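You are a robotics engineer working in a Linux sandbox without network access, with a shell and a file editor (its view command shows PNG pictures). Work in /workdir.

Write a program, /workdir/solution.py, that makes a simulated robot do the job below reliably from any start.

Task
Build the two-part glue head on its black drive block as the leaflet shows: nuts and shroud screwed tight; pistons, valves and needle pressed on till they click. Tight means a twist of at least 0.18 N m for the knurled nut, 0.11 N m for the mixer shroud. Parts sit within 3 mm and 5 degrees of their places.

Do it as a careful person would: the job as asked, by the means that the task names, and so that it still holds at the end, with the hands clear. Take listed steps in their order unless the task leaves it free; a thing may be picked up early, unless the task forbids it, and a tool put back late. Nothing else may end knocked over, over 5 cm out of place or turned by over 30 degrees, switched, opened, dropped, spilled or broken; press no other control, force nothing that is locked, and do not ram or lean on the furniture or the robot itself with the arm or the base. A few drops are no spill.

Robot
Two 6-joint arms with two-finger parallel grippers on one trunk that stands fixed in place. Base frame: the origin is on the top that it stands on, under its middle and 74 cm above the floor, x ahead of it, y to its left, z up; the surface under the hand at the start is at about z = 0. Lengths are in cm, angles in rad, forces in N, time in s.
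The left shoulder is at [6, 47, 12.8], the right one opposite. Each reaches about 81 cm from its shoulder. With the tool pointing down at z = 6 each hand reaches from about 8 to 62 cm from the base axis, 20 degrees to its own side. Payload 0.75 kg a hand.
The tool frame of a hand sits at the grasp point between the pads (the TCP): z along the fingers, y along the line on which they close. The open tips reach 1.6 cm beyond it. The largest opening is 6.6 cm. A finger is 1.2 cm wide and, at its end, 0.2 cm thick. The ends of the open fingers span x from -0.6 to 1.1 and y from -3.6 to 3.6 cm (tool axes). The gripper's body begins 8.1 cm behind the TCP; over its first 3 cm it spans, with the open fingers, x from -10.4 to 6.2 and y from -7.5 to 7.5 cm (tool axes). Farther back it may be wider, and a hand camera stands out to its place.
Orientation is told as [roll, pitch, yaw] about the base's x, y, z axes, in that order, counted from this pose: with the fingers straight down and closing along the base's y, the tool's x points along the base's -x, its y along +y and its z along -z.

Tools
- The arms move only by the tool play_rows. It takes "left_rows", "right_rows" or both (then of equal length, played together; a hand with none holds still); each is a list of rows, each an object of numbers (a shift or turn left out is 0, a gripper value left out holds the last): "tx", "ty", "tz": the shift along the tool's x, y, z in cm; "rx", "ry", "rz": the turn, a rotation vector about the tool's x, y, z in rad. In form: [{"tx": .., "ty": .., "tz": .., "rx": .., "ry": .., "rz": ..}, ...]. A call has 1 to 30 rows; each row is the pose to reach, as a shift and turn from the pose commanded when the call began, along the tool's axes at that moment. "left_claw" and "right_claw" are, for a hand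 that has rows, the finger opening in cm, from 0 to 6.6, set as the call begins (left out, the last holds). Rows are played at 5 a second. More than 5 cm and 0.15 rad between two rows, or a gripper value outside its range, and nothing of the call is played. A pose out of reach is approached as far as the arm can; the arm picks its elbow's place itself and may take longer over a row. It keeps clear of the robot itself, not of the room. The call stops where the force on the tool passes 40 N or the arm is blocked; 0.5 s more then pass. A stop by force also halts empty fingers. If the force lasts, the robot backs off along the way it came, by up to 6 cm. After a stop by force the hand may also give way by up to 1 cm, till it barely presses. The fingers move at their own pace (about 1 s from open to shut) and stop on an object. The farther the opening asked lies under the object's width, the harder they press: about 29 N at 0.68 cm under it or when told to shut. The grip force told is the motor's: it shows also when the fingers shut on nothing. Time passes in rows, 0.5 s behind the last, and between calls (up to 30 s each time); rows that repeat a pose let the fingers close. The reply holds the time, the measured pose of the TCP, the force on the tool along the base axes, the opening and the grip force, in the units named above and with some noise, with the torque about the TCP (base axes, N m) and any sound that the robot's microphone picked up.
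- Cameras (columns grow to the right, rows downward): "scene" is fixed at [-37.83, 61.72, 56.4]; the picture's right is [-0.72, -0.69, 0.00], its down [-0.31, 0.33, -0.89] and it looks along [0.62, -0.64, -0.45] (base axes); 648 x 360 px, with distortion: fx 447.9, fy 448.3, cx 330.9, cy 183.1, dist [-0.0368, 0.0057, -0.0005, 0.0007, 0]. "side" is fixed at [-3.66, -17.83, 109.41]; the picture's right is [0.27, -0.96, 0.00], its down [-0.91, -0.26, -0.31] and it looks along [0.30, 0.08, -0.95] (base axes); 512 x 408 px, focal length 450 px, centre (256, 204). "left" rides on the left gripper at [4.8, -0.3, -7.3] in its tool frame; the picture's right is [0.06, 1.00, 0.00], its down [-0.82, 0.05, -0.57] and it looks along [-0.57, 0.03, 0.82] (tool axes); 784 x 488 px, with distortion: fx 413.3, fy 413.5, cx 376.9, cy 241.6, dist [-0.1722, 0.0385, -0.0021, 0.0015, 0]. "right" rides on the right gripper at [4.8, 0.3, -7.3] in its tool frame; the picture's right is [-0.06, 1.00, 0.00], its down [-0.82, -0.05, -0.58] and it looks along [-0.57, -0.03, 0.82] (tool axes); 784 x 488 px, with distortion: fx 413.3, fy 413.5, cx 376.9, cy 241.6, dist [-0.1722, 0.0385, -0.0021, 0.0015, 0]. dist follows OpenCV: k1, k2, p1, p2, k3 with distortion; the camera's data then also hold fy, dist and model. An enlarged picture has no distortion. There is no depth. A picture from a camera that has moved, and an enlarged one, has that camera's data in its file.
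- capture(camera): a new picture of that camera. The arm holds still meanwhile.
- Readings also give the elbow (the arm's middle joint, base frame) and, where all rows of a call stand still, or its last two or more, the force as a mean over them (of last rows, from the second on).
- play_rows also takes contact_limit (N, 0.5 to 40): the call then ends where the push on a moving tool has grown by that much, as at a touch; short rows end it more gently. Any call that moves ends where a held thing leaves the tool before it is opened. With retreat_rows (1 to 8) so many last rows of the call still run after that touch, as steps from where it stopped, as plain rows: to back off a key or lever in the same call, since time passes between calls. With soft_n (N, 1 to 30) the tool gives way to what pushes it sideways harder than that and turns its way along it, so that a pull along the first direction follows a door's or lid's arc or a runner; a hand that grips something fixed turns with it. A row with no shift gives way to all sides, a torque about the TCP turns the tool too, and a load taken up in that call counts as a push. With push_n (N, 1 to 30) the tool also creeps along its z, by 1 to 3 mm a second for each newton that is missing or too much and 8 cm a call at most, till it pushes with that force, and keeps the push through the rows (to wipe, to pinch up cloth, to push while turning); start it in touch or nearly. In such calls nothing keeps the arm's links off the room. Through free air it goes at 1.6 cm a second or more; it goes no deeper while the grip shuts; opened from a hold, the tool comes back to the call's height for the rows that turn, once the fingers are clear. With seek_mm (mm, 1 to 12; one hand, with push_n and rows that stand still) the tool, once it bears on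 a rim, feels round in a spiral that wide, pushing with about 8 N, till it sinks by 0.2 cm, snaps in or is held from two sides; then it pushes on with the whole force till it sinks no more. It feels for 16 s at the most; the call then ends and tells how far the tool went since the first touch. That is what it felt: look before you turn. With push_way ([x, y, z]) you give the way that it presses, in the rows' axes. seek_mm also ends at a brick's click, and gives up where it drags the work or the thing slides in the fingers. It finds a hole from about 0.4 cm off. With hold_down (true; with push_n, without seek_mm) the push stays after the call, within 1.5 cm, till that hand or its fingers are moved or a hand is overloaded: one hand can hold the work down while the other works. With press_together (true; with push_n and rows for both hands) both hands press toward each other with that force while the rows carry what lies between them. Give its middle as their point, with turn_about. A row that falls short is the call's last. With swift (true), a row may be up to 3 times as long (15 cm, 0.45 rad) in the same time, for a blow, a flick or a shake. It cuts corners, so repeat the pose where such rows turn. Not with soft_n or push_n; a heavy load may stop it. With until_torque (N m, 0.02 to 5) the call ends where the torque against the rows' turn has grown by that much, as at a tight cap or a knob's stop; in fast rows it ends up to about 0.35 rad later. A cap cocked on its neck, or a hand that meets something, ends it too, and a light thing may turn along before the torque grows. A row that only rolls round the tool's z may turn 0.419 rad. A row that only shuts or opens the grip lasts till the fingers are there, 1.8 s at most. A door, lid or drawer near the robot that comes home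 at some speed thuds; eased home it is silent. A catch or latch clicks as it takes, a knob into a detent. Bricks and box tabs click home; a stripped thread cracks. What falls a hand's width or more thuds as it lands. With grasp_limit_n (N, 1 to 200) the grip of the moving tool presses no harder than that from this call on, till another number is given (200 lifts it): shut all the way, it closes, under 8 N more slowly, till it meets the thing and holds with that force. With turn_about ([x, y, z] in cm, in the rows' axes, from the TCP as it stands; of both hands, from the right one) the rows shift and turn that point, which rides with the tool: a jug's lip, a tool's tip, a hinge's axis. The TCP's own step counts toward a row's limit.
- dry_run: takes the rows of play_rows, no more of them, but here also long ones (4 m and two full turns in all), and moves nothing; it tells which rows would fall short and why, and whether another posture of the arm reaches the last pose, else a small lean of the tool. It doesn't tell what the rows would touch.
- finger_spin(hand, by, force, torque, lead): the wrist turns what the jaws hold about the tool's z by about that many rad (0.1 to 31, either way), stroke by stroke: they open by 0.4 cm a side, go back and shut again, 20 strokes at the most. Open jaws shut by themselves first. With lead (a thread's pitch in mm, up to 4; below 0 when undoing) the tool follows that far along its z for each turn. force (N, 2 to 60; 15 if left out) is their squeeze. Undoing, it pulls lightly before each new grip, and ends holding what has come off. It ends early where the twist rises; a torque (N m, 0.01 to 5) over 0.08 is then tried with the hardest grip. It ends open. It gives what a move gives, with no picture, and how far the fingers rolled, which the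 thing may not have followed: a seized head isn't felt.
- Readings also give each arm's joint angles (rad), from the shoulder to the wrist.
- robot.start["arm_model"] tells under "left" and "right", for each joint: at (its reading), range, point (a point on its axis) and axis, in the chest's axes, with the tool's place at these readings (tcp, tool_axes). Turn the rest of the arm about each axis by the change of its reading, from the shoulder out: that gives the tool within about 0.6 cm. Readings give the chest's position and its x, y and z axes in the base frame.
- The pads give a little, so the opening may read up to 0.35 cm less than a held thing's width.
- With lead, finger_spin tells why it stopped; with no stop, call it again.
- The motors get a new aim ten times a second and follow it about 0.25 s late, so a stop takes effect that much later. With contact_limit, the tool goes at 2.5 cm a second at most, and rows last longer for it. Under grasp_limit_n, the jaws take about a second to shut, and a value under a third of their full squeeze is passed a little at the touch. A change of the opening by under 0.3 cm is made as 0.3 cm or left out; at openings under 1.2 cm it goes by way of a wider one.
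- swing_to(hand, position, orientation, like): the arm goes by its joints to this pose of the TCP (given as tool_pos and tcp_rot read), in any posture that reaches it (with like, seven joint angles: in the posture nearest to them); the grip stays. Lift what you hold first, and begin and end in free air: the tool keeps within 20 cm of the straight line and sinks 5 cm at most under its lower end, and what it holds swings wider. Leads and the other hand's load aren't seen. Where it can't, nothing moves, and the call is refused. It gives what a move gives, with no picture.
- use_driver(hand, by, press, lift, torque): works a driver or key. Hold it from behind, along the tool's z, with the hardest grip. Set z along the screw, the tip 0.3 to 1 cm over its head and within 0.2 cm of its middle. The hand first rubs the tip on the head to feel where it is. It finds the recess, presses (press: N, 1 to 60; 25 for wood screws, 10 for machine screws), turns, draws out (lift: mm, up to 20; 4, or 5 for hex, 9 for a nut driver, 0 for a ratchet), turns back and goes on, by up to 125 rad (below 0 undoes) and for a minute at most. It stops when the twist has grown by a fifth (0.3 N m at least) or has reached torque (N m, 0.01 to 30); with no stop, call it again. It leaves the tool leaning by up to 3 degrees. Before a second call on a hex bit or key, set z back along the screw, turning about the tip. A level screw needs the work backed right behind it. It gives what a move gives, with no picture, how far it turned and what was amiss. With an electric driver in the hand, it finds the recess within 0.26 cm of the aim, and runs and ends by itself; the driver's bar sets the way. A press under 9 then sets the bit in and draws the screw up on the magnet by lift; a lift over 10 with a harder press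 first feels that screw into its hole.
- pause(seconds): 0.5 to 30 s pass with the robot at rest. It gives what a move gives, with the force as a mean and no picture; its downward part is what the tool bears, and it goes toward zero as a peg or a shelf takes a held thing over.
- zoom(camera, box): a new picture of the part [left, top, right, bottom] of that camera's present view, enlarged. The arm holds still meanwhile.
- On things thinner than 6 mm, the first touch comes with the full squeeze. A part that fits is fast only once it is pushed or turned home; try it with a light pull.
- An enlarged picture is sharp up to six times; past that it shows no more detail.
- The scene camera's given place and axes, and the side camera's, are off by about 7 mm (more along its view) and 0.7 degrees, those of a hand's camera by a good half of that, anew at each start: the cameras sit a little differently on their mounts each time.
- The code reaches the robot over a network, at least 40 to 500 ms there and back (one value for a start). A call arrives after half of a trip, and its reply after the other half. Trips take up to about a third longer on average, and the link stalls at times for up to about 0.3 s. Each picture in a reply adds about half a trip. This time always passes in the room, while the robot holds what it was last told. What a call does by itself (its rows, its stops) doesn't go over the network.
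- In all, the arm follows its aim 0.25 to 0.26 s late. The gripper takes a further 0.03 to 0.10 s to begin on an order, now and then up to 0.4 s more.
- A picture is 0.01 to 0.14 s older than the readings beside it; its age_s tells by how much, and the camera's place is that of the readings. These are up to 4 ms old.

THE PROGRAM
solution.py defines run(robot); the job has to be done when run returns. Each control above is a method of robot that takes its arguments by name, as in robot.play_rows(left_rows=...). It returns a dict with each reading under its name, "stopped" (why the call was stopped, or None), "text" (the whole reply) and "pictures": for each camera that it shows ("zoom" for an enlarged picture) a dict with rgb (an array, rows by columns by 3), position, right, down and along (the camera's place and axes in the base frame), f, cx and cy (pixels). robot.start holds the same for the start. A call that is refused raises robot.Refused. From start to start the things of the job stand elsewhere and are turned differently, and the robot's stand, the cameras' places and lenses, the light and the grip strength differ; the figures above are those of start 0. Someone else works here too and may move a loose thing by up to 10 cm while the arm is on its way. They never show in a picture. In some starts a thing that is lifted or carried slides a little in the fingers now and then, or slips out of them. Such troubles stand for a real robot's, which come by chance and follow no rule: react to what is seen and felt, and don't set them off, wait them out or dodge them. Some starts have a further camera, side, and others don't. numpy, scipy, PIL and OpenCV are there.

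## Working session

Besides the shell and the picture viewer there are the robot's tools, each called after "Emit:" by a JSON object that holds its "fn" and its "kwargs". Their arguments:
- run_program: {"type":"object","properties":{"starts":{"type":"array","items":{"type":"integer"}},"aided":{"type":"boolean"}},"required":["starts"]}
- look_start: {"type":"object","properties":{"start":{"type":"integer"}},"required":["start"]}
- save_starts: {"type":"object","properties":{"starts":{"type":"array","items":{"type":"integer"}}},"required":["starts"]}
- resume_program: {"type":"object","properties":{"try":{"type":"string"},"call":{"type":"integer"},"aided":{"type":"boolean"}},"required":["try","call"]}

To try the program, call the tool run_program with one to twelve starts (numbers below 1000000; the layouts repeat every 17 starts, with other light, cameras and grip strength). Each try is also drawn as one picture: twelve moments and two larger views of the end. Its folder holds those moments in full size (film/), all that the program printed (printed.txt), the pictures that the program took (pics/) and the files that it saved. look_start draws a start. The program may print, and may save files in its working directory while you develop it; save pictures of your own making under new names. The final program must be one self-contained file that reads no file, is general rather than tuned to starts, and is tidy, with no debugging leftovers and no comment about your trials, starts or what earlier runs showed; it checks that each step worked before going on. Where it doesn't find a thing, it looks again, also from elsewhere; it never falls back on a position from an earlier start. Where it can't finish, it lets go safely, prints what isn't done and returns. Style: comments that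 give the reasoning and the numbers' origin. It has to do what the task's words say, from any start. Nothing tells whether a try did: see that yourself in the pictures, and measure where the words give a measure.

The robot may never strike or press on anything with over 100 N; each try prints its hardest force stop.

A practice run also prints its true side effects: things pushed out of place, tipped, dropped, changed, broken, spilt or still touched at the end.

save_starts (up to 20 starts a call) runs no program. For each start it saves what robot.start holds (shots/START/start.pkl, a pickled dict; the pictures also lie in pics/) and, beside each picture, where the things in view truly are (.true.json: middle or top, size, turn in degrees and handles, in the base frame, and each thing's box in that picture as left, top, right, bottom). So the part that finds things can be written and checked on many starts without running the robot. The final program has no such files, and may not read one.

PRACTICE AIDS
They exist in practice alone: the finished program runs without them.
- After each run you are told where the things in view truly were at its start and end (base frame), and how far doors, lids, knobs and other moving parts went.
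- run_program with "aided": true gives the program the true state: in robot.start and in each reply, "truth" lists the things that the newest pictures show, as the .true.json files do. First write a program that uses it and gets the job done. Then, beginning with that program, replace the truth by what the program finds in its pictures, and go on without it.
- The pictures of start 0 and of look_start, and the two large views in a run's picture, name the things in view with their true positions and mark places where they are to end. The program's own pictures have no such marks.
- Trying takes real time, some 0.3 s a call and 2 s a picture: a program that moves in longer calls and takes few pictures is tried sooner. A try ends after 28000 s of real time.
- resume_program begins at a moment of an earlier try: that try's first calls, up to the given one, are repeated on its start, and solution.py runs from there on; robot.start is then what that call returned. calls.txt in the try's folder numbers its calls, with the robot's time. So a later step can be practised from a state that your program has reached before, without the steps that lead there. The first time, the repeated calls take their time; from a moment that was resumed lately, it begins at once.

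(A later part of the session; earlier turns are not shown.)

```bash
cd /workdir; cat src/56_find.py src/58_calibrate.py
```

```text
# ---------------------------------------------------------------- finding a thing

@functools.lru_cache(maxsize=None)
def template(kind, attitude):
    """Points by turns just under a resting thing's top and on the table round it, and what each colour counts there.

    Gives the thing's pose too; its hold lies over the origin.
    """
    rest = resting(kind, [0, 0], 0, attitude)
    rest = shifted(rest, carry(rest, Z * kind.hold) * [-1, -1, 0])
    solid, rims = Room([Thing(kind, rest, 0)]), carry(rest, kind.rims[:, 0])
    random = np.random.default_rng(0)
    inside = random.uniform(rims.min(0), rims.max(0), (20000, 3))
    inside = inside[(solid.distance(inside) < -.12) & (solid.distance(inside + .45 * Z) > -.12)]
    ground = random.uniform(rims.min(0) - 2, rims.max(0) + 2, (6000, 3)) * [1, 1, 0]
    off = solid.distance(ground[:, None] + np.outer(np.linspace(0, min(rims[:, 2].max(), 5), 15), Z)).min(1)
    ground = ground[np.abs(off - .4 - .03 * kind.radius) < .15]
    ground = ground[~kind.hides(carry(inverse(rest), 500 * Z), carry(inverse(rest), ground))]
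    points = np.stack([some[scattered(some, 32, some.mean(0)[None])] for some in (inside, ground)], 1).reshape(-1, 3)
    counts = np.zeros((len(points), UNKNOWN + 1), np.float32)
    for row, height in zip(counts[::2], carry(inverse(rest), points[::2])[:, 2]):
        own, allowed = kind.coat(height)
        row[:UNKNOWN], row[allowed], row[own] = -1, .3, 1
    counts[1::2, MAT] = 1
    counts[1::2, [BLUE] + [colour for _, own, _ in kind.paint for colour in own]] = -1   # blue: it is on a bin
    counts[1::2, DARK] *= .3   # may be its shadow
    return rest, points.astype(np.float32), counts


def colour_scores(kind, attitude, places, views, colours, count):
    """How well the colours in the views fit the template's first points at each of these level poses."""
    _, points, counts = template(kind, attitude)
    points = carry(places, points[:count])
    total, known = np.zeros((2, len(places)))
    for view, image in zip(views, colours):
        near = (np.abs(view.pixels(points[:, 0]) - view.centre) < view.centre + 15 * kind.radius).all(1)
        seen = pick(image, view.pixels(points[near]), UNKNOWN)
        total[near] += counts[np.arange(count), seen].sum(1)
        known[near] += (seen != UNKNOWN).sum(1)
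    return total / (known + count)


def floor_under(places, known):
    """The height of the table, or of the flat top of a known thing, at these places.  NaN inside the leaflet."""
    heights = np.zeros(len(places))
    for thing in known:
        if thing.kind is LEAFLET:   # it is folded like a tent, with a floor
            x, y, _ = carry(inverse(pose(thing.pose[:3, 3], about(2, heading_of(thing.pose[:3, 2])))), places).T
            heights[(x > 0) & (np.abs(y) < 22)] = np.nan
        elif thing.pose[2, 2] > .99:
            local = np.abs(carry(inverse(thing.pose), places * [1, 1, 0]))
            for hx, hy, _, top, _ in thing.kind.boxes:
                heights = np.maximum(heights, (local[:, 0] < hx) * (local[:, 1] < hy) * (top + thing.pose[2, 3]))
    return heights


def guesses(kind, attitude, views, colours, known, count, raised=False, table=0.):
    """The resting poses that fit the colours best, no two alike: on the table, or raised on a known thing."""
    rest, points, _ = template(kind, attitude)
    step, hold = max(.3, .06 * kind.radius), carry(rest, Z * kind.hold)
    cells = np.mgrid[-3:52:step, -52:52:step, :1].reshape(3, -1).T
    cells[:, 2] = floor_under(cells, known)
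    cells = cells[cells[:, 2] > 0 if raised else cells[:, 2] == 0] + Z * table
    # Only where the hold shows about its own colour in most views is it worth trying the whole template.
    own = kind.coat(kind.hold)[0]
    votes = np.zeros(len(cells))
    for view, image in zip(views, colours):
        size = int(max(kind.width, .5) * .6 * view.focal[0] / view.pose[2, 3]) | 1
        vote = np.where(cv2.dilate(np.isin(image, own).astype(np.uint8), np.ones((size, size))), 2, image == UNKNOWN)
        votes += pick(vote.astype(np.uint8), view.pixels((cells + hold).astype(np.float32)), 1) - 1.
    cells = cells[np.argsort(-votes)[:min((votes > 0).sum(), 4000)]]
    cells = cells[Room(known).distance(cells + hold) > 0]
    turns = min(int(5 * np.hypot(*points[:, :2].T).max() / step), 72) if attitude == LYING or kind.boxes else 1
    if not len(cells):
        return []
    places = pose(cells[:, None], about(2, np.arange(turns) * 2 * np.pi / turns)).reshape(-1, 4, 4).astype(np.float32)
    for tried, kept in (12, 8000), (32, 1000), (64, 1000):   # more and more points on fewer and fewer places
        scores = np.concatenate([colour_scores(kind, attitude, part, views, colours, tried)
                                 for part in np.array_split(places, 1 + len(places) * tried // 100000)])
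        best = np.argsort(-scores)[:kept]
        places = places[best]
    places, found = places[scores[best] > .6 * scores.max()].astype(float), []
    while len(places) and len(found) < count:
        found.append(places[0] @ rest)
        apart = np.linalg.norm(carry(places, points[:12]) - carry(places[0], points[:12]), axis=2).max(1)
        places = places[apart > .6 + .2 * kind.radius]
    return found


def lettering(thing, views):
    """From 1 if the views show the blue A and the red B where the pose has them, to -1 if swapped."""
    votes = [0]
    for view in views:
        for points, normal, sign in thing.kind.labels:
            points = carry(thing.pose, points)
            if unit(view.pose[:3, 3] - points[0]) @ thing.pose[:3, :3] @ normal > .25:
                seen = pick(view.unexplained([]), view.pixels(points), UNKNOWN)
                votes += list(sign * ((seen == BLUE) * 1. - (seen == RED))[seen != UNKNOWN])
    return np.mean(votes)


def ends_swapped(piston, view):
    """Whether a close view shows a piston to be the other way round.  Its lower end has a dark bore."""
    upward = unit(view.pose[:3, 3] - piston.middle) @ piston.pose[:3, 2]
    rings = [circle(Z * piston.kind.height * (upward > 0), share * piston.kind.width)[0] for share in (.06, .32)]
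    middle, face = (np.median(pick(view.rgb[..., 1], view.pixels(carry(piston.pose, ring)), 0)) for ring in rings)
    return abs(upward) > .3 and (middle < .85 * face) == (upward > 0)


def settle(thing, views, known, doubt=.3):
    """Fits a thing that rests on something, and is known to about `doubt` cm."""
    kind = thing.kind
    heading = min(1.5 * doubt / kind.radius, .3)
    if is_lying(thing.pose) and kind is not LEAFLET:   # it may lie with one end on something
        frame = pose(thing.middle, about(2, np.arctan2(thing.pose[1, 2], thing.pose[0, 2])))
        return Fit(thing, views, frame, [doubt, doubt, .12, 1e-3, .05, heading], known)
    return Fit(thing, views, pose(thing.middle), [doubt, doubt, .04, .002, .002, heading if kind.boxes else 1e-3], known)


def examine(part, view, known):
    """Fits a resting part in a close view, which may show it to be the other way round than it seemed from afar."""
    def over(where):
        return where @ pose(Z * part.kind.height, about(0, np.pi))

    fit = settle(part, [view], known, .25)
    if part.kind in (LARGE_PISTON, SMALL_PISTON):
        if ends_swapped(Thing(part.kind, fit.pose), view):
            log('FLIPPED')  # DEV
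            fit.pose = over(fit.pose)
    elif part.kind.flips and not is_lying(part.pose):
        other = settle(Thing(part.kind, over(part.pose)), [view], known, .25)
        if other.quality > fit.quality + .08:
            log('FLIPPED', fit.quality, other.quality)  # DEV
            fit = other
    if fit.quality < GOOD_FIT:   # it may lean on something
        leaning = Fit(Thing(part.kind, fit.pose), [view], pose(part.middle), [.3, .3, .3, .2, .2, .2], known, 128)
        if leaning.quality > max(GOOD_FIT + .05, fit.quality + .1):
            log('LEANING', fit.quality, leaning.quality)  # DEV
            fit = leaning
    return fit


def likeness(thing, views, colours, raised):
    """How well the colours on a resting thing and round it fit the views: the worse of the two, up to 1.

    Round a thing that is raised on another there is no mat to be seen.
    """
    attitude = LYING if is_lying(thing.pose) else STANDING if thing.pose[2, 2] > 0 else UPSIDE_DOWN
    rest, points, counts = template(thing.kind, attitude)
    axis = 2 if attitude == LYING else 0
    R = about(2, np.arctan2(*thing.pose[1::-1, axis]) - np.arctan2(*rest[1::-1, axis]))
    points = thing.middle + (points - Thing(thing.kind, rest).middle) @ R.T
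    to_thing, total, known = inverse(thing.pose), np.zeros(2), np.zeros(2)
    for view, image in zip(views, colours):
        seen = pick(image, view.pixels(points), UNKNOWN)
        seen[1::2][thing.kind.hides(carry(to_thing, view.pose[:3, 3]), carry(to_thing, points[1::2]))] = UNKNOWN
        total += counts[np.arange(len(points)), seen].reshape(-1, 2).sum(0)
        known += (seen != UNKNOWN).reshape(-1, 2).sum(0)
    return ((total + [0, 6.4 * raised]) / (known + [6, 2 + 6 * raised])).min()


def own_colour(thing, views, others):
    """The share of an upright thing's top that shows its own colour, as far as nothing hides it."""
    rest, points, counts = template(thing.kind, STANDING)
    points, votes = carry(thing.pose @ inverse(rest), points[::2]), [0]
    for view in views:
        seen = pick(view.unexplained([]), view.pixels(points), UNKNOWN)
        for other in others:
            seen[other.kind.hides(*(carry(inverse(other.pose), at) for at in (view.pose[:3, 3], points)))] = UNKNOWN
        votes += list((counts[::2][np.arange(len(points)), seen] == 1)[seen != UNKNOWN])
    return np.mean(votes)


def find(kind, views, known, attitudes=(STANDING, LYING)):
    """Fits of the places at which a thing of this kind may be, each with a score, the best first."""
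    colours, fits = [view.unexplained(known) for view in views], []
    for attitude, raised in itertools.product(attitudes, (False, True)):
        for where in guesses(kind, attitude, views, colours, known, 2 if raised else 4, raised):
            fit = settle(Thing(kind, where), views, known, .15 + .04 * kind.radius)
            found = Thing(kind, fit.pose)
            fit.colour = likeness(found, views, colours, raised)
            fit.score = .5 * (fit.colour + lettering(found, views)) + fit.quality - .08 * (attitude == UPSIDE_DOWN)
            fits.append(fit)
    return sorted(fits, key=lambda fit: -fit.score)
# ---------------------------------------------------------------- calibration
# The hands lie degrees from where they are read, mostly because each joint's reading is off by a fixed
# amount.  Things that stand still, seen from many sides, tell these errors and how the cameras sit.

# The usual size of each of a chain's errors, then of the shift and the turn of the camera on its mount.
USUAL_ERRORS = np.repeat([.03, .15, .2, .004, .25, .005], [6, 2, 3, 3, 3, 3])


def calibrate(sightings):
    """Sets the arms' errors and the things' places, from pairs of a view and a fit in its camera's frame."""
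    views, fits = zip(*sightings)
    arms, things = list({view.arm: 0 for view in views}), list({fit.thing: 0 for fit in fits})
    owner, shown = np.array([[arms.index(view.arm), things.index(fit.thing)] for view, fit in sightings]).T
    q, places = np.array([view.q for view in views]), np.array([thing.pose for thing in things])
    seen = inverse(np.array([fit.pose for fit in fits])) @ np.array([fit.frame for fit in fits])
    # A fit is half as good as its edges claim; the arm repeats its model to 0.3 mm and 1.5 mrad.
    scatter = 4 * np.linalg.inv([fit.information + 1e-3 * np.eye(6) for fit in fits])
    roots = np.linalg.cholesky(np.linalg.inv(scatter + np.diag(np.repeat([.03, .0015], 3) ** 2)))
    usual = np.r_[np.tile(USUAL_ERRORS, len(arms)), np.tile([3, 3, .1], len(things))]

    def misfits(x):
        own, moves = np.split(x * usual, [len(USUAL_ERRORS) * len(arms)])
        cameras, moves = np.empty_like(seen), moves.reshape(-1, 3)
        for i, (arm, errors) in enumerate(zip(arms, np.split(own, len(arms)))):
            arm.true, arm.mount = Chain(arm.side, errors[:14]), arm.told_mount @ pose(errors[14:17], turn(errors[17:]))
            cameras[owner == i] = arm.tool(q[owner == i]) @ arm.mount
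        now = pose(places[:, :3, 3] + moves * [1, 1, 0], about(2, moves[:, 2]) @ places[:, :3, :3])
        for thing, where in zip(things, now):
            thing.pose = where
        left = inverse(cameras) @ now[shown] @ seen
        return np.einsum('ij,ijk->ik', np.c_[left[:, :3, 3], turn_of(left)], roots)

    x, trust = np.zeros(len(usual)), np.ones((len(fits), 1))
    for _ in range(5):   # Gauss-Newton; a view whose fit went astray counts less each time
        misfit = (trust * misfits(x)).ravel()
        J = np.array([(trust * misfits(x + step)).ravel() - misfit for step in 1e-4 * np.eye(len(x))]) * 1e4
        x -= np.linalg.solve(J @ J.T + np.eye(len(x)), J @ misfit + x)
        sizes = np.linalg.norm(misfits(x), axis=1)
        trust = 1 / np.hypot(1, (sizes[:, None] / max(2.5, 1.5 * np.median(sizes))) ** 2)
    return sizes
```

```bash
cd /workdir; cat src/60_cell.py src/70_handling.py
```

```text
# ---------------------------------------------------------------- the work cell

def slab(x0, x1, top):
    return Thing(Kind('slab', boxes=[((x1 - x0) / 2, 60, 0, top, 0)]), pose([(x0 + x1) / 2, 0, 0]))


# Until things are found the hands stay above whatever may be there: the tie rods are 11.6 cm high, the
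# leaflet at the back 26.5.
UNSEEN = [slab(0, 56, 13), slab(43, 70, 27)]
# Big and gaudy things are looked for first, so that they can't be taken for the small and pale ones.
GAUDY = [LEAFLET, PEG_BOARD, MANIFOLD, RESIN_BARREL, HARDENER_BARREL, NUT, NUT]
FAINT = [VALVE, VALVE, SHROUD, LARGE_PISTON, MIXER, SMALL_PISTON, NEEDLE]
TO_FIND = GAUDY + FAINT  # DEV
# Seen from 37 cm, these spots cover one arm's half of the table about twice over.
SURVEY_SPOTS = np.array([[40, 11, 0], [24, 11, 0], [8, 11, 0], [8, 34, 0], [24, 34, 0], [40, 34, 0.]])
# A right fit finds over half of a thing's edges and has a score near 1; wrong ones stay well under that.
GOOD_FIT, LIKELY, SURE = .45, .75, .95


class Cell:
    """The two arms, and what is known of the things on the table."""

    def __init__(self, robot):
        self.robot, self.block = robot, None
        self.arms = [Arm(robot, side) for side in ('left', 'right')]
        self.things = [Thing(POST, pose())] + [Thing(STAND, pose([6, y, 0])) for y in (47, -47)]
        self.surveyed = False

    def known(self, *without):
        return [thing for thing in self.things if thing not in without]

    def room(self, *without, also=()):
        """Bins and boxes may stand from 26 cm behind the block on, though not where a part lies."""
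        if not self.surveyed:
            return Room(self.known(*without) + UNSEEN)
        front = max([self.block.pose[0, 3] + 25.5] + [thing.middle[0] + 3 for thing in self.things if thing.kind.width])
        return Room([*self.known(*without), *also, slab(front, 70, 9)])

    def travel(self, arm, goal, opening=OPEN, holding=None):
        """Takes a hand to a posture.  holding: the part in its fingers, and the part's pose in the tool's frame."""
        if joint_room(goal) < -.03:
            raise Trouble('out of reach')
        if holding:
            part, held = holding
            balls = part.kind.balls()
            path = self.room(part).route(arm, goal, arm.opening, np.c_[carry(held, balls[:, :3]), balls[:, 3]])
        else:
            path = self.room().route(arm, goal, max(opening, arm.opening))
        if not arm.follow(path, claw=None if holding else opening):
            raise Trouble('the hand was stopped on its way')

    def park(self, *arms):
        """Takes hands aside, out of the other one's way and sight."""
        for arm in arms:
            aside = pose([30, -42 * arm.chain.mirror, 28], TOOL_DOWN)
            if np.linalg.norm(gap(aside, arm.tool())[:3]) > 8:
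                self.travel(arm, arm.solve(aside), arm.claw)

    def other(self, arm):
        return self.arms[arm is self.arms[0]]

    def picture(self, arm):
        view = View(arm, self.robot.capture(camera=arm.side)['pictures'][arm.side])
        log('picture', arm, view)  # DEV
        arm.q = view.q
        return view

    def look_from(self, arm, posture):
        self.park(self.other(arm))
        self.travel(arm, posture)
        return self.picture(arm)

    def look_at(self, target, distances, arms=None, whim=0.):
        """A picture from nearly above a place, with little travel.  With whim, from another side each time."""
        room, choices = Room(self.things + UNSEEN), []
        for farther in 0, 8, 16:
            for arm in arms or self.arms:
                postures = viewpoints(arm, room, target, np.add(distances, farther), .5 + farther / 40)
                steep = -(arm.tool(postures) @ arm.mount)[:, 2, 2]
                costs = np.linalg.norm((postures - arm.q) * JOINT_LEVERS, axis=1) / 30 - 6 * steep
                choices += [(cost + whim * CHANCE.random(), arm, q) for cost, q in zip(costs, postures)]
            if choices:
                return self.look_from(*min(choices, key=lambda choice: choice[0])[1:])
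        raise Trouble('no hand can look at that place')

    def spot_block(self, view):
        """Fits the block in a picture from an arm whose errors aren't known, so that the table seems off by 3 cm."""
        colours = [view.unexplained([])]
        fits = [Fit(Thing(BLOCK, where), [view], pose(carry(where, 2 * Z), view.pose[:3, :3]),
                    [.4, .4, 1.5, .05, .05, .05], starts=32)
                for table in (0, -3, 3) for where in guesses(BLOCK, STANDING, [view], colours, [], 4, table=table)
                if where[0, 0] > 0]   # it is bolted down with its letters towards the robot
        if fits:
            best = max(fits, key=lambda fit: fit.quality * fit.amount ** .5)
            return Fit(Thing(BLOCK, best.pose), [view], view.pose, [.2, .2, .5, .005, .005, .01])

    def calibrate_arm(self, arm, sightings):
        """Looks at the block from afar, then from postures as unlike as can be.  Gives the views and their fits."""
        for attempt in range(5):
            view = self.look_at(np.array([22., 0, 3]), (38, 44), [arm], whim=attempt)
            fit = self.spot_block(view)
            log('first', fit)  # DEV
            if not fit or fit.quality < GOOD_FIT + .05 or fit.amount < 100:
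                continue
            level = pose(fit.pose[:3, 3] * [1, 1, 0], about(2, turn_of(fit.pose)[2]))
            block = fit.thing = self.block or Thing(BLOCK, level)
            own = [(view, fit)]
            calibrate(sightings + own)
            postures = viewpoints(arm, self.room(), carry(block.pose, 4 * Z), (20, 28), .9)
            weights = np.array([3, 2, 2, 1, 1, .6])
            postures = list(postures[scattered(postures * weights, 6, [arm.q * weights])])
            while postures:
                view = self.look_from(arm, postures.pop(np.abs(np.array(postures) - arm.q).max(1).argmin()))
                fit = Fit(block, [view], view.pose, np.repeat([1.2, .05], 3) / (1 + len(own)), starts=48)
                log('cal', fit)  # DEV
                if fit.quality > GOOD_FIT:
                    own.append((view, fit))
                    calibrate(sightings + own)
            if len(own) > 4:
                self.block = block
                return own
        raise Trouble('the drive block was not found')

    def recalibrate(self, views, landmarks):
        """Calibrates the arms anew with every good sighting of these level things."""
        sightings = []
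        for view in views:
            view.place()
            for thing in landmarks:
                fit = Fit(thing, [view], view.pose, [.2, .2, .2, .005, .005, .005], self.things, starts=8)
                if fit.amount > .6 * thing.kind.radius + 6 and fit.quality > GOOD_FIT + .03:
                    sightings.append((view, fit))
        misfits = calibrate(sightings)
        log('recal', misfits)  # DEV
        for view in views:
            view.place()

    def search(self, kind, views, spots, attitudes, known):
        """Finds a thing in the views.  Takes a close look where in doubt, and looks at the spots if it is not there."""
        spots, examined = list(spots), []
        while True:
            fits = find(kind, views, known, attitudes) if views else []
            log('find', kind, fits)  # DEV
            rivals = [fit for fit in fits if fit.score > max(fits[0].score - .15, LIKELY - .2)]
            places = [Thing(kind, fit.pose).middle for fit in rivals]
            clear = rivals and len(views) > 1 and rivals[0].score > SURE and np.ptp(places, axis=0).max() < 2
            doubtful = [place for place in places if all(np.linalg.norm(place - other) > 4 for other in examined)]
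            if doubtful and not clear and kind.radius < 8.5 and len(examined) < 6:
                examined.append(doubtful[0])
                views.append(self.look_at(doubtful[0], (19, 24)))
            elif rivals and rivals[0].score > LIKELY:
                return rivals[0].pose
            elif spots:
                views.append(self.look_at(spots.pop(0), (30, 38), whim=2.))
            else:
                return None

    def survey(self):
        """Calibrates the arms, and finds the block, the parts and what stands in the way."""
        sightings, views = [], []
        for arm in self.arms:
            sightings += self.calibrate_arm(arm, sightings)
            views += [self.look_at(spot * [1, -arm.chain.mirror, 1], (34, 40), [arm]) for spot in SURVEY_SPOTS]
        self.things.append(self.block)
        close = [view for view, _ in sightings]
        self.recalibrate(close + views, [self.block])
        for kinds in GAUDY, FAINT:
            for kind in kinds:
                attitudes = [LYING] if kind is LEAFLET else [STANDING] if kind is PEG_BOARD else [STANDING, LYING]
                where = self.search(kind, views, self.everywhere() * (kind is not PEG_BOARD), attitudes, self.things)
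                if where is not None:
                    self.things.append(Thing(kind, where, 1. if kind is LEAFLET else .25))
                elif kind is not PEG_BOARD:
                    raise Trouble(f'the {kind.name} was not found')
            # Things that stand on the table tie the calibration down far from the block.
            loose = [thing for thing in self.things if thing.kind in GAUDY + FAINT]
            landmarks = [thing for thing in loose if thing.pose[2, 2] > .99 and thing.pose[2, 3] < .3]
            for thing in landmarks:
                thing.pose = pose(thing.pose[:3, 3] * [1, 1, 0], about(2, turn_of(thing.pose)[2]))
            self.recalibrate(close + views, [self.block] + landmarks)
            for thing in loose:
                if thing not in landmarks:
                    thing.pose = settle(thing, views, self.things, .15).pose
        self.surveyed = True

    def everywhere(self, near=np.zeros(3)):
        """The spots that cover the table, the nearest first."""
        return sorted(np.r_[SURVEY_SPOTS, SURVEY_SPOTS * [1, -1, 1]], key=lambda spot: np.linalg.norm(spot - near))

    def find_again(self, part, near):
        """Finds a part that was moved or has fallen, and is likely to be near a place."""
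        around = near * [1, 1, 0] + np.array([[0, 0, 0], [6, 6, 0], [6, -6, 0], [-6, -6, 0], [-6, 6, 0]])
        where = self.search(part.kind, [], list(around) + self.everywhere(near),
                            [STANDING, LYING] + [UPSIDE_DOWN] * part.kind.flips, self.known(part))
        if where is None:
            raise Trouble(f'the {part.kind.name} is lost')
        part.pose = where
# ---------------------------------------------------------------- handling a part

HOVER = 1.3   # how high a part's foot stops over its seat's mouth while it is measured
# Snaps take about 12 N, and from about 17 N on a part slides between the pads.
GRIP_BEARS = 14.5


class Lost(Trouble):
    """A part is not where it was thought to be."""


def widest(arm, room, tool, width):
    """The opening that leaves most room on both sides of the fingers at this tool pose."""
    openings = np.minimum(width + np.array([SPARE, 1.2, 2.]), OPEN)
    clear = room.clearance(arm, np.tile(arm.solve(tool), (3, 1)), openings)
    return openings[np.argmax(np.minimum(clear, (openings - width) / 2) + 1e-3 * openings)]


def lookout(arm, room, above, part, opening):
    """A posture at or behind the pose above a part, from which the camera has the part well in its picture."""
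    for back in 0, 2, 4, 7:
        tool = above @ pose(-back * Z)
        x, y, z = carry(inverse(tool @ arm.mount), part.middle)
        q = arm.solve(tool)
        if abs(y / z) < .36 and joint_room(q) > 0 and (not back or room.clearance(arm, q, opening)[0] > .5):
            return q
    return arm.solve(above)


class Hand:
    """One arm at work on one part, from taking it to letting it go."""

    def __init__(self, cell, part, plan):
        self.cell, self.part, self.plan, self.arm = cell, part, plan, plan.arm
        self.held = None   # the part's pose in the tool's frame
        self.width = 0.    # the opening with the part between the pads
        self.room = cell.room(part)

    def take(self):
        """Takes a last look at the part, grips and lifts it.  Tells False if the plan no longer fits its place."""
        cell, arm, part, plan = self.cell, self.arm, self.part, self.plan
        tool = plan.start @ plan.grasp.pose
        opening = widest(arm, self.room, tool, plan.grasp.width)
        cell.park(cell.other(arm))
        cell.travel(arm, lookout(arm, self.room, shifted(tool, Z * plan.lift), part, opening), opening)
        view = cell.picture(arm)
        fit = examine(part, view, cell.known(part))
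        log('before', part, fit, view)  # DEV
        if fit.quality < .35:
            raise Lost('it is not where it was')
        moved, part.pose = fit.pose @ inverse(part.pose), fit.pose
        plan.start, before, tool = moved @ plan.start, tool, moved @ tool
        if np.linalg.norm(gap(tool, before) * np.repeat([1, 3], 3)) > .8:
            return False
        if not arm.arrive(tool):
            self.let_go(opening, plan.lift)
            raise Lost('the fingers did not get round it')
        held = inverse(arm.tool()) @ plan.start
        if plan.grasp.makeshift:   # the pads will square it up, and it is laid down that much turned
            askew = (heading_of(arm.tool()[:3, 1]) - heading_of(plan.start[:3, 2]) + np.pi / 4) % (np.pi / 2) - np.pi / 4
            start, plan.goal = (swung(where, Z * plan.grasp.hold, askew) for where in (plan.start, plan.goal))
            held = inverse(arm.tool()) @ start
        arm.grip(0, 5, grasp_limit_n=200)
        log('gripped', part, arm, tool)  # DEV
        least = .8 if plan.grasp.makeshift else plan.grasp.width - .45
        if not least < arm.opening < plan.grasp.width + .2:
            self.let_go(opening, plan.lift)
            raise Lost('the fingers did not shut on it')
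        # Shutting has drawn it to the middle between the pads.
        self.held, self.width = shifted(held, -Y * carry(held, Z * plan.grasp.hold)[1]), arm.opening
        arm.slide(shifted(tool, Z * plan.lift), 2)
        return True

    def holds(self):
        return self.held is not None and self.arm.opening > min(self.width - .3, .5 * self.width)

    def bring(self, where, height):
        """Carries the part to above a place, and sees there how it now sits in the fingers.  Gives the view."""
        arm = self.arm
        self.cell.travel(arm, arm.solve(shifted(where @ inverse(self.held), Z * height)), holding=(self.part, self.held))
        if not self.holds():
            raise Lost('it slipped out of the fingers')
        view = self.cell.picture(arm)
        # Between the pads it can shift, and swivel about the line on which they close.
        part = Thing(self.part.kind, view.tool @ self.held)
        pinch = pose(carry(part.pose, Z * self.plan.grasp.hold), view.tool[:3, :3])
        fit = Fit(part, [view], pinch, [.15, .05, .1, .015, .02, .015], starts=32)
        for play in [.4, .05, .55, .015, .02, .015], [.35, .05, .45, .015, .22, .015]:
            wide = Fit(part, [view], pinch, play, starts=128)
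            if wide.quality > fit.quality + .045:   # more than the added freedom gains by chance
                fit = wide
        log('in hand', self.part, fit, view)  # DEV
        if fit.quality < (.2 if part.kind is MIXER else .33):   # the mixer's edges are faint
            raise Trouble('it is not seen in the fingers')
        self.held = inverse(view.tool) @ fit.pose
        return view

    def tool_for(self, where):
        """The tool pose that puts the part at a place."""
        tool = where @ inverse(self.held)
        q = self.arm.solve(tool)
        if joint_room(q) < -.03 or self.room.clearance(self.arm, q, self.arm.opening)[0] < -.35:
            raise Trouble('it has slid too far in the fingers')
        return tool

    def let_go(self, opening, rise):
        arm, self.held = self.arm, None
        arm.relax()
        arm.grip(opening, 3)
        arm.slide(shifted(arm.tool(), Z * rise), 2)

    def leave(self, where, rise):
        """Lets go of the part, which is to stay at this place."""
        self.part.pose = where
        self.let_go(widest(self.arm, self.room, self.arm.tool(), self.plan.grasp.width), rise)

    def set_down(self, where, rise):
        """Puts the part on the table.  If the hand can't make up for how it has slid, it rights itself there."""
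        self.bring(where, 2.)
        try:
            tool = self.tool_for(where)
        except Trouble:
            tool = where @ self.plan.grasp.pose
            tool = shifted(tool, -Z * min(carry(tool @ self.held, self.part.kind.rims[:, 0])[:, 2].min(), 0))
        self.arm.creep(tool, .1, self.held[:3, 3])
        self.leave(where, rise)

    def put_back(self):
        """Returns the part to where it was taken from, by feel, as it isn't known just how it is held."""
        arm, where, lift = self.arm, self.plan.start, self.plan.lift
        tool, height = where @ self.plan.grasp.pose, lift
        try:
            self.cell.travel(arm, arm.solve(shifted(tool, Z * lift)), holding=(self.part, self.held))
        except Trouble:   # then onto whatever is below
            height = arm.tool()[2, 3] - tool[2, 3]
            tool = shifted(arm.tool(), -Z * height)
            where = tool @ self.held
        try:
            while height > .25 and arm.bearing() < TOUCH:
                height = max(height - .5, 0)
                arm.slide(shifted(tool, Z * height))
        finally:
            self.leave(where, lift)

    def insert(self, step, anchor, attempt):
        """Brings the part over its seat, and feeds it in.  The seat is measured in the same picture as the part."""
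        arm, part, seat = self.arm, self.part, self.plan.goal
        view = self.bring(seat, step.entry + HOVER)
        others = self.cell.known(part) + [Thing(part.kind, view.tool @ self.held)]
        fit = Fit(anchor, [view], view.pose, [.1, .1, .1, .004, .004, .004], others)
        log('anchor', anchor, fit, view)  # DEV
        if fit.quality > GOOD_FIT - .1:
            seat = fit.pose @ inverse(anchor.pose) @ seat
        # After two misses the measurement is in doubt, most of all along the line of sight.
        aside = unit(view.pose[:3, 2] * [1, 1, 0]) * .16 * (0, 0, 1, -1)[attempt]
        goal, foot = self.tool_for(shifted(seat, aside)), self.held[:3, 3]
        arm.clicked = False
        arm.creep(shifted(goal, Z * (step.entry + .25)), .04, foot)
        for depth in -.03, .2:
            if arm.bearing() < TOUCH:
                arm.nudge(shifted(goal, Z * (step.entry - depth)), foot)
            log('entry', part, arm, goal, foot)  # DEV

        def height():
            return -arm.miss(goal, foot)[2]

        # A soft arm that is sent 6 mm on presses with a few newtons only, if the part stands on a rim.
        for level in np.linspace(max(step.entry - .6, step.rest), step.rest, 1 + int(step.entry / 2)):
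            arm.follow(arm.line(shifted(goal, Z * level), .38), .4, free=False)
            log('down', part, arm, goal, foot)  # DEV
            if height() > level + .3 and not arm.clicked:
                arm.press(8, goal, foot)
                log('shove', part, arm, goal, foot)  # DEV
                if height() > max(level + .3, step.entry - .25) and not arm.clicked:
                    raise Trouble('it did not go in')
        for force in step.forces:
            if step.clicks:
                over = arm.clicked or height() < -.2 or step.stays and arm.bearing() > GRIP_BEARS
            else:
                over = height() < step.rest + .12
            if over:
                break
            arm.press(force, goal, foot)
            log('press %d' % force, part, arm, goal, foot)  # DEV
        if not (arm.clicked or (step.stays and height() < step.stays if step.clicks else height() < step.rest + .3)):
            raise Trouble('it did not go home')
        self.leave(shifted(self.plan.goal, Z * (.4 if step.clicks else step.rest)), self.plan.rise)
        part.home = step.clicks and arm.clicked
```

```bash
cd /workdir; cat src/80_job.py src/75_screwing.py
```

```text
# ---------------------------------------------------------------- the job

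class Step:
    """One part's seat in the block's frame, and how deep it goes in after the first touch (entry).

    stays: from this height down it stands by itself, and can be pushed home from above.
    rest: how high it sits before it is screwed down by so many turns, with the pads at the height
    turn_at, to this torque.
    """

    def __init__(self, kind, y, z, entry, clicks=False, stays=0., rest=0., turns=0., turn_at=0., torque=0.):
        self.kind, self.seat, self.entry, self.clicks, self.stays = kind, pose([0, y, z]), entry, clicks, stays
        self.rest, self.turns, self.turn_at, self.torque = rest, turns, turn_at, torque
        self.forces = (9, 12, 15, 18, 21, 24, 27) if clicks else (7,) if turns else (7, 11, 15)
        self.part = None


def leaflet_steps():
    """The torques lie well over those asked for, as their reading is noisy."""
    return [Step(LARGE_PISTON, 2.1, 4.6, 1., True, .3), Step(SMALL_PISTON, -2.1, 4.6, 1., True, .3),
            Step(RESIN_BARREL, 2.1, 3.4, 3.), Step(HARDENER_BARREL, -2.1, 3.4, 3.), Step(MANIFOLD, 0, 7.9, 3.2),
            *[Step(NUT, y, 10.4, 1.2, rest=.6, turns=6.1, turn_at=1.1, torque=.29) for y in (6.4, -6.4)],
            *[Step(VALVE, y, 9.2, 1.2, True, .65) for y in (2.9, -2.9)],
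            Step(MIXER, 0, 12.96, .94), Step(SHROUD, 0, 12.13, 7.6, rest=.5, turns=3., turn_at=3.2, torque=.19),
            Step(NEEDLE, 0, 18.8, .9, True)]


MAX_TROUBLES = 9   # with one part, before the job is given up


class Job:
    def __init__(self, robot):
        self.cell, self.steps = Cell(robot), leaflet_steps()
        self.why = 'it does not stay where it is put'   # the last trouble

    def seat(self, step):
        return self.cell.block.pose @ step.seat

    def entered(self, step):
        """Whether a part is in or on its seat, though perhaps not home."""
        T = inverse(self.seat(step)) @ step.part.pose
        return np.hypot(*T[:2, 3]) < .4 and T[2, 2] > .98 and -.5 < T[2, 3] < step.entry + .3

    def parts(self):
        return [step.part for step in self.steps]

    def built_before(self, step):
        return [Thing(other.kind, self.seat(other)) for other in self.steps[:self.steps.index(step)]]

    def make_way(self, step):
        """Moves a part to a free place if it would be hard to get at once the steps before it are done."""
        cell, built = self.cell, self.built_before(step)
        then, bare = (Station(cell.arms, cell.room(*self.parts(), also=things), proper_grasps(step.kind), step.kind,
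                              step.part.pose).costs.min() for things in (built, []))
        return then < min(bare + 3, 8) or self.move(step, cell.room(step.part, also=built))

    def clear_round(self, step):
        """Moves away the nearest loose part that may keep the hands from this one."""
        def distance(other):
            return np.linalg.norm(other.part.middle - step.part.middle) - other.kind.radius

        for other in sorted(self.steps[self.steps.index(step) + 1:], key=distance):
            later = self.cell.room(other.part, also=self.built_before(other))
            if distance(other) < 9 and self.persist(other, lambda: self.move(other, later), 1):
                return

    def move(self, step, later=None):
        """Takes a part one leg towards its seat, or to a stopover that is free `later`.  Tells whether it did."""
        cell, part = self.cell, step.part
        plan = Carry(cell.arms, cell.room(part), part.kind, part.pose, self.seat(step), step.entry + HOVER, later,
                     whim=min(.5 * part.troubles, 2))
        log('plan', part, plan)  # DEV
        if np.isinf(plan.cost):
            if not later:
                self.clear_round(step)
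            raise Lost('no hand can take it')
        if self.entered(step):
            plan.lift = max(plan.lift, step.entry + HOVER)
        hand = Hand(cell, part, plan)
        try:
            if not hand.take():
                return False
            if plan.to_seat:
                self.feed(hand, step)
            else:
                hand.set_down(plan.goal, plan.rise)
            return True
        except Trouble:
            if hand.held is None:
                raise
            if hand.holds():
                hand.put_back()
                raise
            part.pose = hand.arm.tool() @ hand.held
            hand.arm.slide(shifted(hand.arm.tool(), 2 * Z))
            raise Lost('it slipped out of the fingers')

    def feed(self, hand, step):
        """Tries a few times to insert the part that a hand holds, measuring anew each time."""
        manifold = next(part for part in self.parts() if part.kind is MANIFOLD)
        anchor = manifold if manifold.home and step.kind is not NUT else self.cell.block
        for attempt in range(4):
            try:
                return hand.insert(step, anchor, attempt)
            except Trouble as why:
                log('trouble', why)  # DEV
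                if not hand.holds():
                    raise
                height = (hand.arm.tool() @ hand.held)[2, 3] - hand.plan.goal[2, 3]
                if height < step.entry + .8:
                    hand.arm.relax()
                    hand.arm.slide(shifted(hand.arm.tool(), Z * (step.entry + HOVER - height)))
                elif attempt:
                    raise
        raise Trouble('it does not go in')

    def check(self, step):
        """Sees whether a part that has no click or thread to tell it has gone all the way down."""
        cell, part = self.cell, step.part
        views = [cell.picture(min(cell.arms, key=lambda arm: np.linalg.norm(arm.tool()[:3, 3] - part.middle)))]
        fit = on_seat(cell, part, views)
        if not fit or abs(fit.motion[2]) > .2:
            fit = on_seat(cell, part, views + [cell.look_at(part.middle, (17, 23), whim=2.)])
        if not fit:
            raise Lost('it is not on its seat')
        part.home = fit.pose[2, 3] < self.seat(step)[2, 3] + .25
        if not part.home:
            part.pose = fit.pose
            raise Trouble('it stands too high')

    def locate(self, step):
        """Finds a part again.  If it was last at its seat it may well be in it."""
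        cell, part, seat = self.cell, step.part, self.seat(step)
        near = part.middle
        if np.linalg.norm((near - seat[:3, 3])[:2]) < 2:
            views = [cell.look_at(carry(seat, Z * part.kind.height), (17, 23), whim=3.) for _ in range(2)]
            if not self.entered(step):
                part.pose = shifted(seat, Z * max(step.rest, .4 * step.clicks))
            fit = on_seat(cell, part, views, .5)
            if fit:
                part.pose = shifted(part.pose, Z * fit.motion[2])
                return
        part.turned = 0.
        cell.find_again(part, near)

    def advance(self, step):
        """Does what a part needs next.  Tells whether it is home."""
        part = step.part
        if self.entered(step) and step.turns:
            Screwing(self.cell, part, step).run()
        elif self.entered(step) and step.stays and part.pushes < 2:
            part.pushes += 1
            push_home(self.cell, part)
        elif self.move(step) and self.entered(step):
            part.pushes = 0
            if not step.turns and not step.clicks:
                self.check(step)
        return part.home

    def persist(self, step, action, patience):
        """Repeats an action till it tells that it is finished, finding its part again if need be.  Tells if it is."""
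        step.part.troubles, lost = 0, False
        for _ in range(8 + 3 * patience):
            try:
                if lost:
                    self.locate(step)
                    lost = False
                if action():
                    return True
            except Trouble as why:
                log('trouble', why)  # DEV
                step.part.troubles, lost, self.why = step.part.troubles + 1, lost or isinstance(why, Lost), why
                if step.part.troubles > patience:
                    break
        return False

    def build(self):
        cell = self.cell
        cell.survey()
        for step in self.steps:   # of two parts that are alike, the one farther left goes to the left seat
            step.part = max((thing for thing in cell.known(*self.parts()) if thing.kind is step.kind),
                            key=lambda thing: thing.middle[1])
        log('surveyed', self)  # DEV
        for step in self.steps[1:]:
            self.persist(step, lambda: self.make_way(step), 3)
        for step in self.steps:
            if not self.persist(step, lambda: self.advance(step), MAX_TROUBLES):
                raise Trouble(f'{step.kind.name}: {self.why}')
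            step.part.pose = self.seat(step)
            log('done', self, step)  # DEV


def run(robot):
    job = Job(robot)
    try:
        job.build()
    except Trouble as why:
        print(f'Stopped: {why}.')
        print('Not done:', ', '.join(step.kind.name for step in job.steps if not (step.part and step.part.home)))
    for arm in job.cell.arms:
        try:
            job.cell.park(arm)
        except Trouble as why:
            print(f'The {arm.side} hand is not parked: {why}.')
# ---------------------------------------------------------------- pressing and screwing what sits on its seat

STROKE = 5.5                      # rad: nearly the whole range of the last joint
TIPS = np.array([.25, 0, 1.6])    # the middle of the shut fingers' ends


def upright_hand(cell, part, height, point, opening, rolls):
    """The arm and tool pose that bring a point of the tool to a height on a part, as upright as reach allows.

    The hand has room there at each of these angles of the last joint, and stands at the first.
    """
    choices, spot, room = [], carry(part.pose, Z * height), cell.room(part)
    for arm, lean in itertools.product(cell.arms, (0, .05, .1, .15, .2, .26, .33)):
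        tools = pose(spot, about(2, np.arange(0, 6.28, .4)) @ about(1, lean) @ TOOL_DOWN) @ pose(-Z * point[2])
        q = arm.solve(np.array([shifted(tools, Z * up) for up in (0, 4)]))
        q[..., 5] = 0
        for spare, posture in zip(joint_room(q).min(0), q[0]):
            if spare > 0:
                awkward = max(1 - spare / .08, 0) + 2 * max(1.1 - posture[2], 0)
                choices.append((20 * lean + awkward + part.troubles * .5 * CHANCE.random(), arm, posture))
    for _, arm, posture in sorted(choices, key=lambda choice: choice[0]):
        sweep = posture + np.outer(np.multiply(rolls, arm.chain.mirror), np.eye(6)[5])
        if room.clearance(arm, sweep, opening).min() > 0:
            return arm, arm.tool(sweep[0]) @ pose(-point * [1, 1, 0])
    raise Trouble('no hand gets at it from above')


def on_seat(cell, part, views, doubt=.3):
    """Fits a part on its seat, where it can't be far off sideways but may stand too high.  None if it isn't there."""
    others = cell.known(part)
    fit = Fit(part, views, pose(part.pose[:3, 3]), [.08, .08, doubt, .03, .03, 1e-3], others, starts=48)
    # On a bare seat up to a third of its edges seem to be there, and up to 0.7 of its colour.
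    fit.colour = own_colour(Thing(part.kind, fit.pose), views, others)
    log('seated', part, fit, views[-1])  # DEV
    return fit if fit.quality > .5 or fit.quality + fit.colour > 1.08 else None


def hover_over(cell, arm, tool, rise, opening, part):
    """Takes a hand to above a tool pose at a seated part.  Gives that pose as the picture from there corrects it."""
    cell.park(cell.other(arm))
    cell.travel(arm, arm.solve(shifted(tool, Z * rise)), opening)
    fit = on_seat(cell, part, [cell.picture(arm)])
    if not fit:
        raise Lost('it is not on its seat')
    top = Z * part.kind.height
    return shifted(tool, carry(fit.pose, top) - carry(part.pose, top))


def push_home(cell, part):
    """Presses a part down with the shut fingertips till it clicks: they can't slide off it as a grip would."""
    arm, tool = upright_hand(cell, part, part.kind.height, TIPS, 0., [0.])
    tool = hover_over(cell, arm, tool, 3., 3., part)
    arm.grip(0, 4)
    arm.clicked = False
    arm.creep(shifted(tool, -.2 * Z), .06, TIPS)
    for force in range(7, 29, 3):
        if arm.clicked or arm.bearing() > 27 or np.hypot(*arm.miss(tool, TIPS)[:2]) > .45:
            break
        arm.press(force, tool, TIPS)
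        log('push %d' % force, part, arm, tool, TIPS)  # DEV
    arm.relax()
    arm.slide(shifted(arm.tool(), 3 * Z), 2)
    part.home = arm.clicked
    if not part.home:
        raise Trouble('it did not click')


class Screwing:
    """Runs a part down its thread with a light grip, stroke by stroke, and tightens it with a firm one."""

    def __init__(self, cell, part, step):
        self.part, self.step = part, step
        self.opening, self.rise = part.kind.width + 1, part.kind.height - step.turn_at + 2.5
        self.arm, tool = upright_hand(cell, part, step.turn_at, Z, self.opening, np.linspace(-.5, .5, 14) * STROKE)
        tool = hover_over(cell, self.arm, tool, self.rise, self.opening, part)
        self.grasp = inverse(part.pose) @ tool @ pose(rotation=about(2, STROKE / 2))   # with the last joint at 0

    def run_down(self):
        """The share of its thread that the part has run down."""
        return np.clip(self.part.turned / (2 * np.pi * self.step.turns), 0, 1)

    def take_anew(self, roll):
        """Opens, winds the wrist to an angle and finds the part's middle again, from which the soft arm drifts."""
        arm = self.arm
        arm.roll(roll - arm.chain.mirror * arm.q[5], self.opening, 3)
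        goal = self.part.pose @ self.grasp @ pose(rotation=about(2, roll))
        miss = arm.miss(goal, Z)
        if (np.hypot(*miss[:2]) > .15 or abs(miss[2]) > .25) and not arm.arrive(goal, Z):
            raise Trouble('the fingers did not get round it')

    def stroke(self, way, **options):
        """Turns the part by a whole stroke, down (1) or up (-1).  Tells whether something stopped it."""
        arm, part = self.arm, self.part
        self.take_anew(-way * STROKE / 2)
        angle, down = arm.q[5], self.run_down()
        through = arm.roll(way * STROKE, 0, 5, **options)
        part.turned += way * abs(arm.q[5] - angle)
        part.pose = shifted(part.pose, Z * self.step.rest * (down - self.run_down()))
        log('stroke', part, arm, part.pose @ self.grasp, part.turned)  # DEV
        if abs(arm.opening - part.kind.width) > .4:
            raise Trouble('the fingers slid off it')
        return not through

    def tighten(self):
        """Small turns, each of which adds some 0.04 N m.  One reading is noisy, so two have to agree."""
        arm = self.arm
        arm.relax()
        self.take_anew(-1.5)
        arm.grip(0, 5, grasp_limit_n=200)
        twists = [0.]
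        while len(twists) < 20:
            arm.roll(.06 if twists[-1] < self.step.torque else .01)
            twists.append(-arm.torque @ arm.tool()[:3, 2])
            log('twist', self.part, arm, self.part.pose @ self.grasp, self.part.turned)  # DEV
            if np.mean(twists[-2:]) > self.step.torque:
                return True
        return False

    def run(self):
        arm, part = self.arm, self.part
        try:
            for _ in range(int(self.step.turns * 2 * np.pi / STROKE) + 6):
                if self.stroke(1, until_torque=.07, grasp_limit_n=14) and self.tighten():
                    part.home = self.run_down() > .7
                    if part.home:
                        return
                    while part.turned > 0:   # tight so soon, it has caught askew
                        self.stroke(-1, grasp_limit_n=200)
                    part.turned = 0.
                    raise Trouble('its thread jammed')
            raise Trouble('it did not get tight')
        finally:
            arm.relax()
            arm.grip(self.opening, 3)
            arm.slide(shifted(arm.tool(), Z * self.rise), 2)
```

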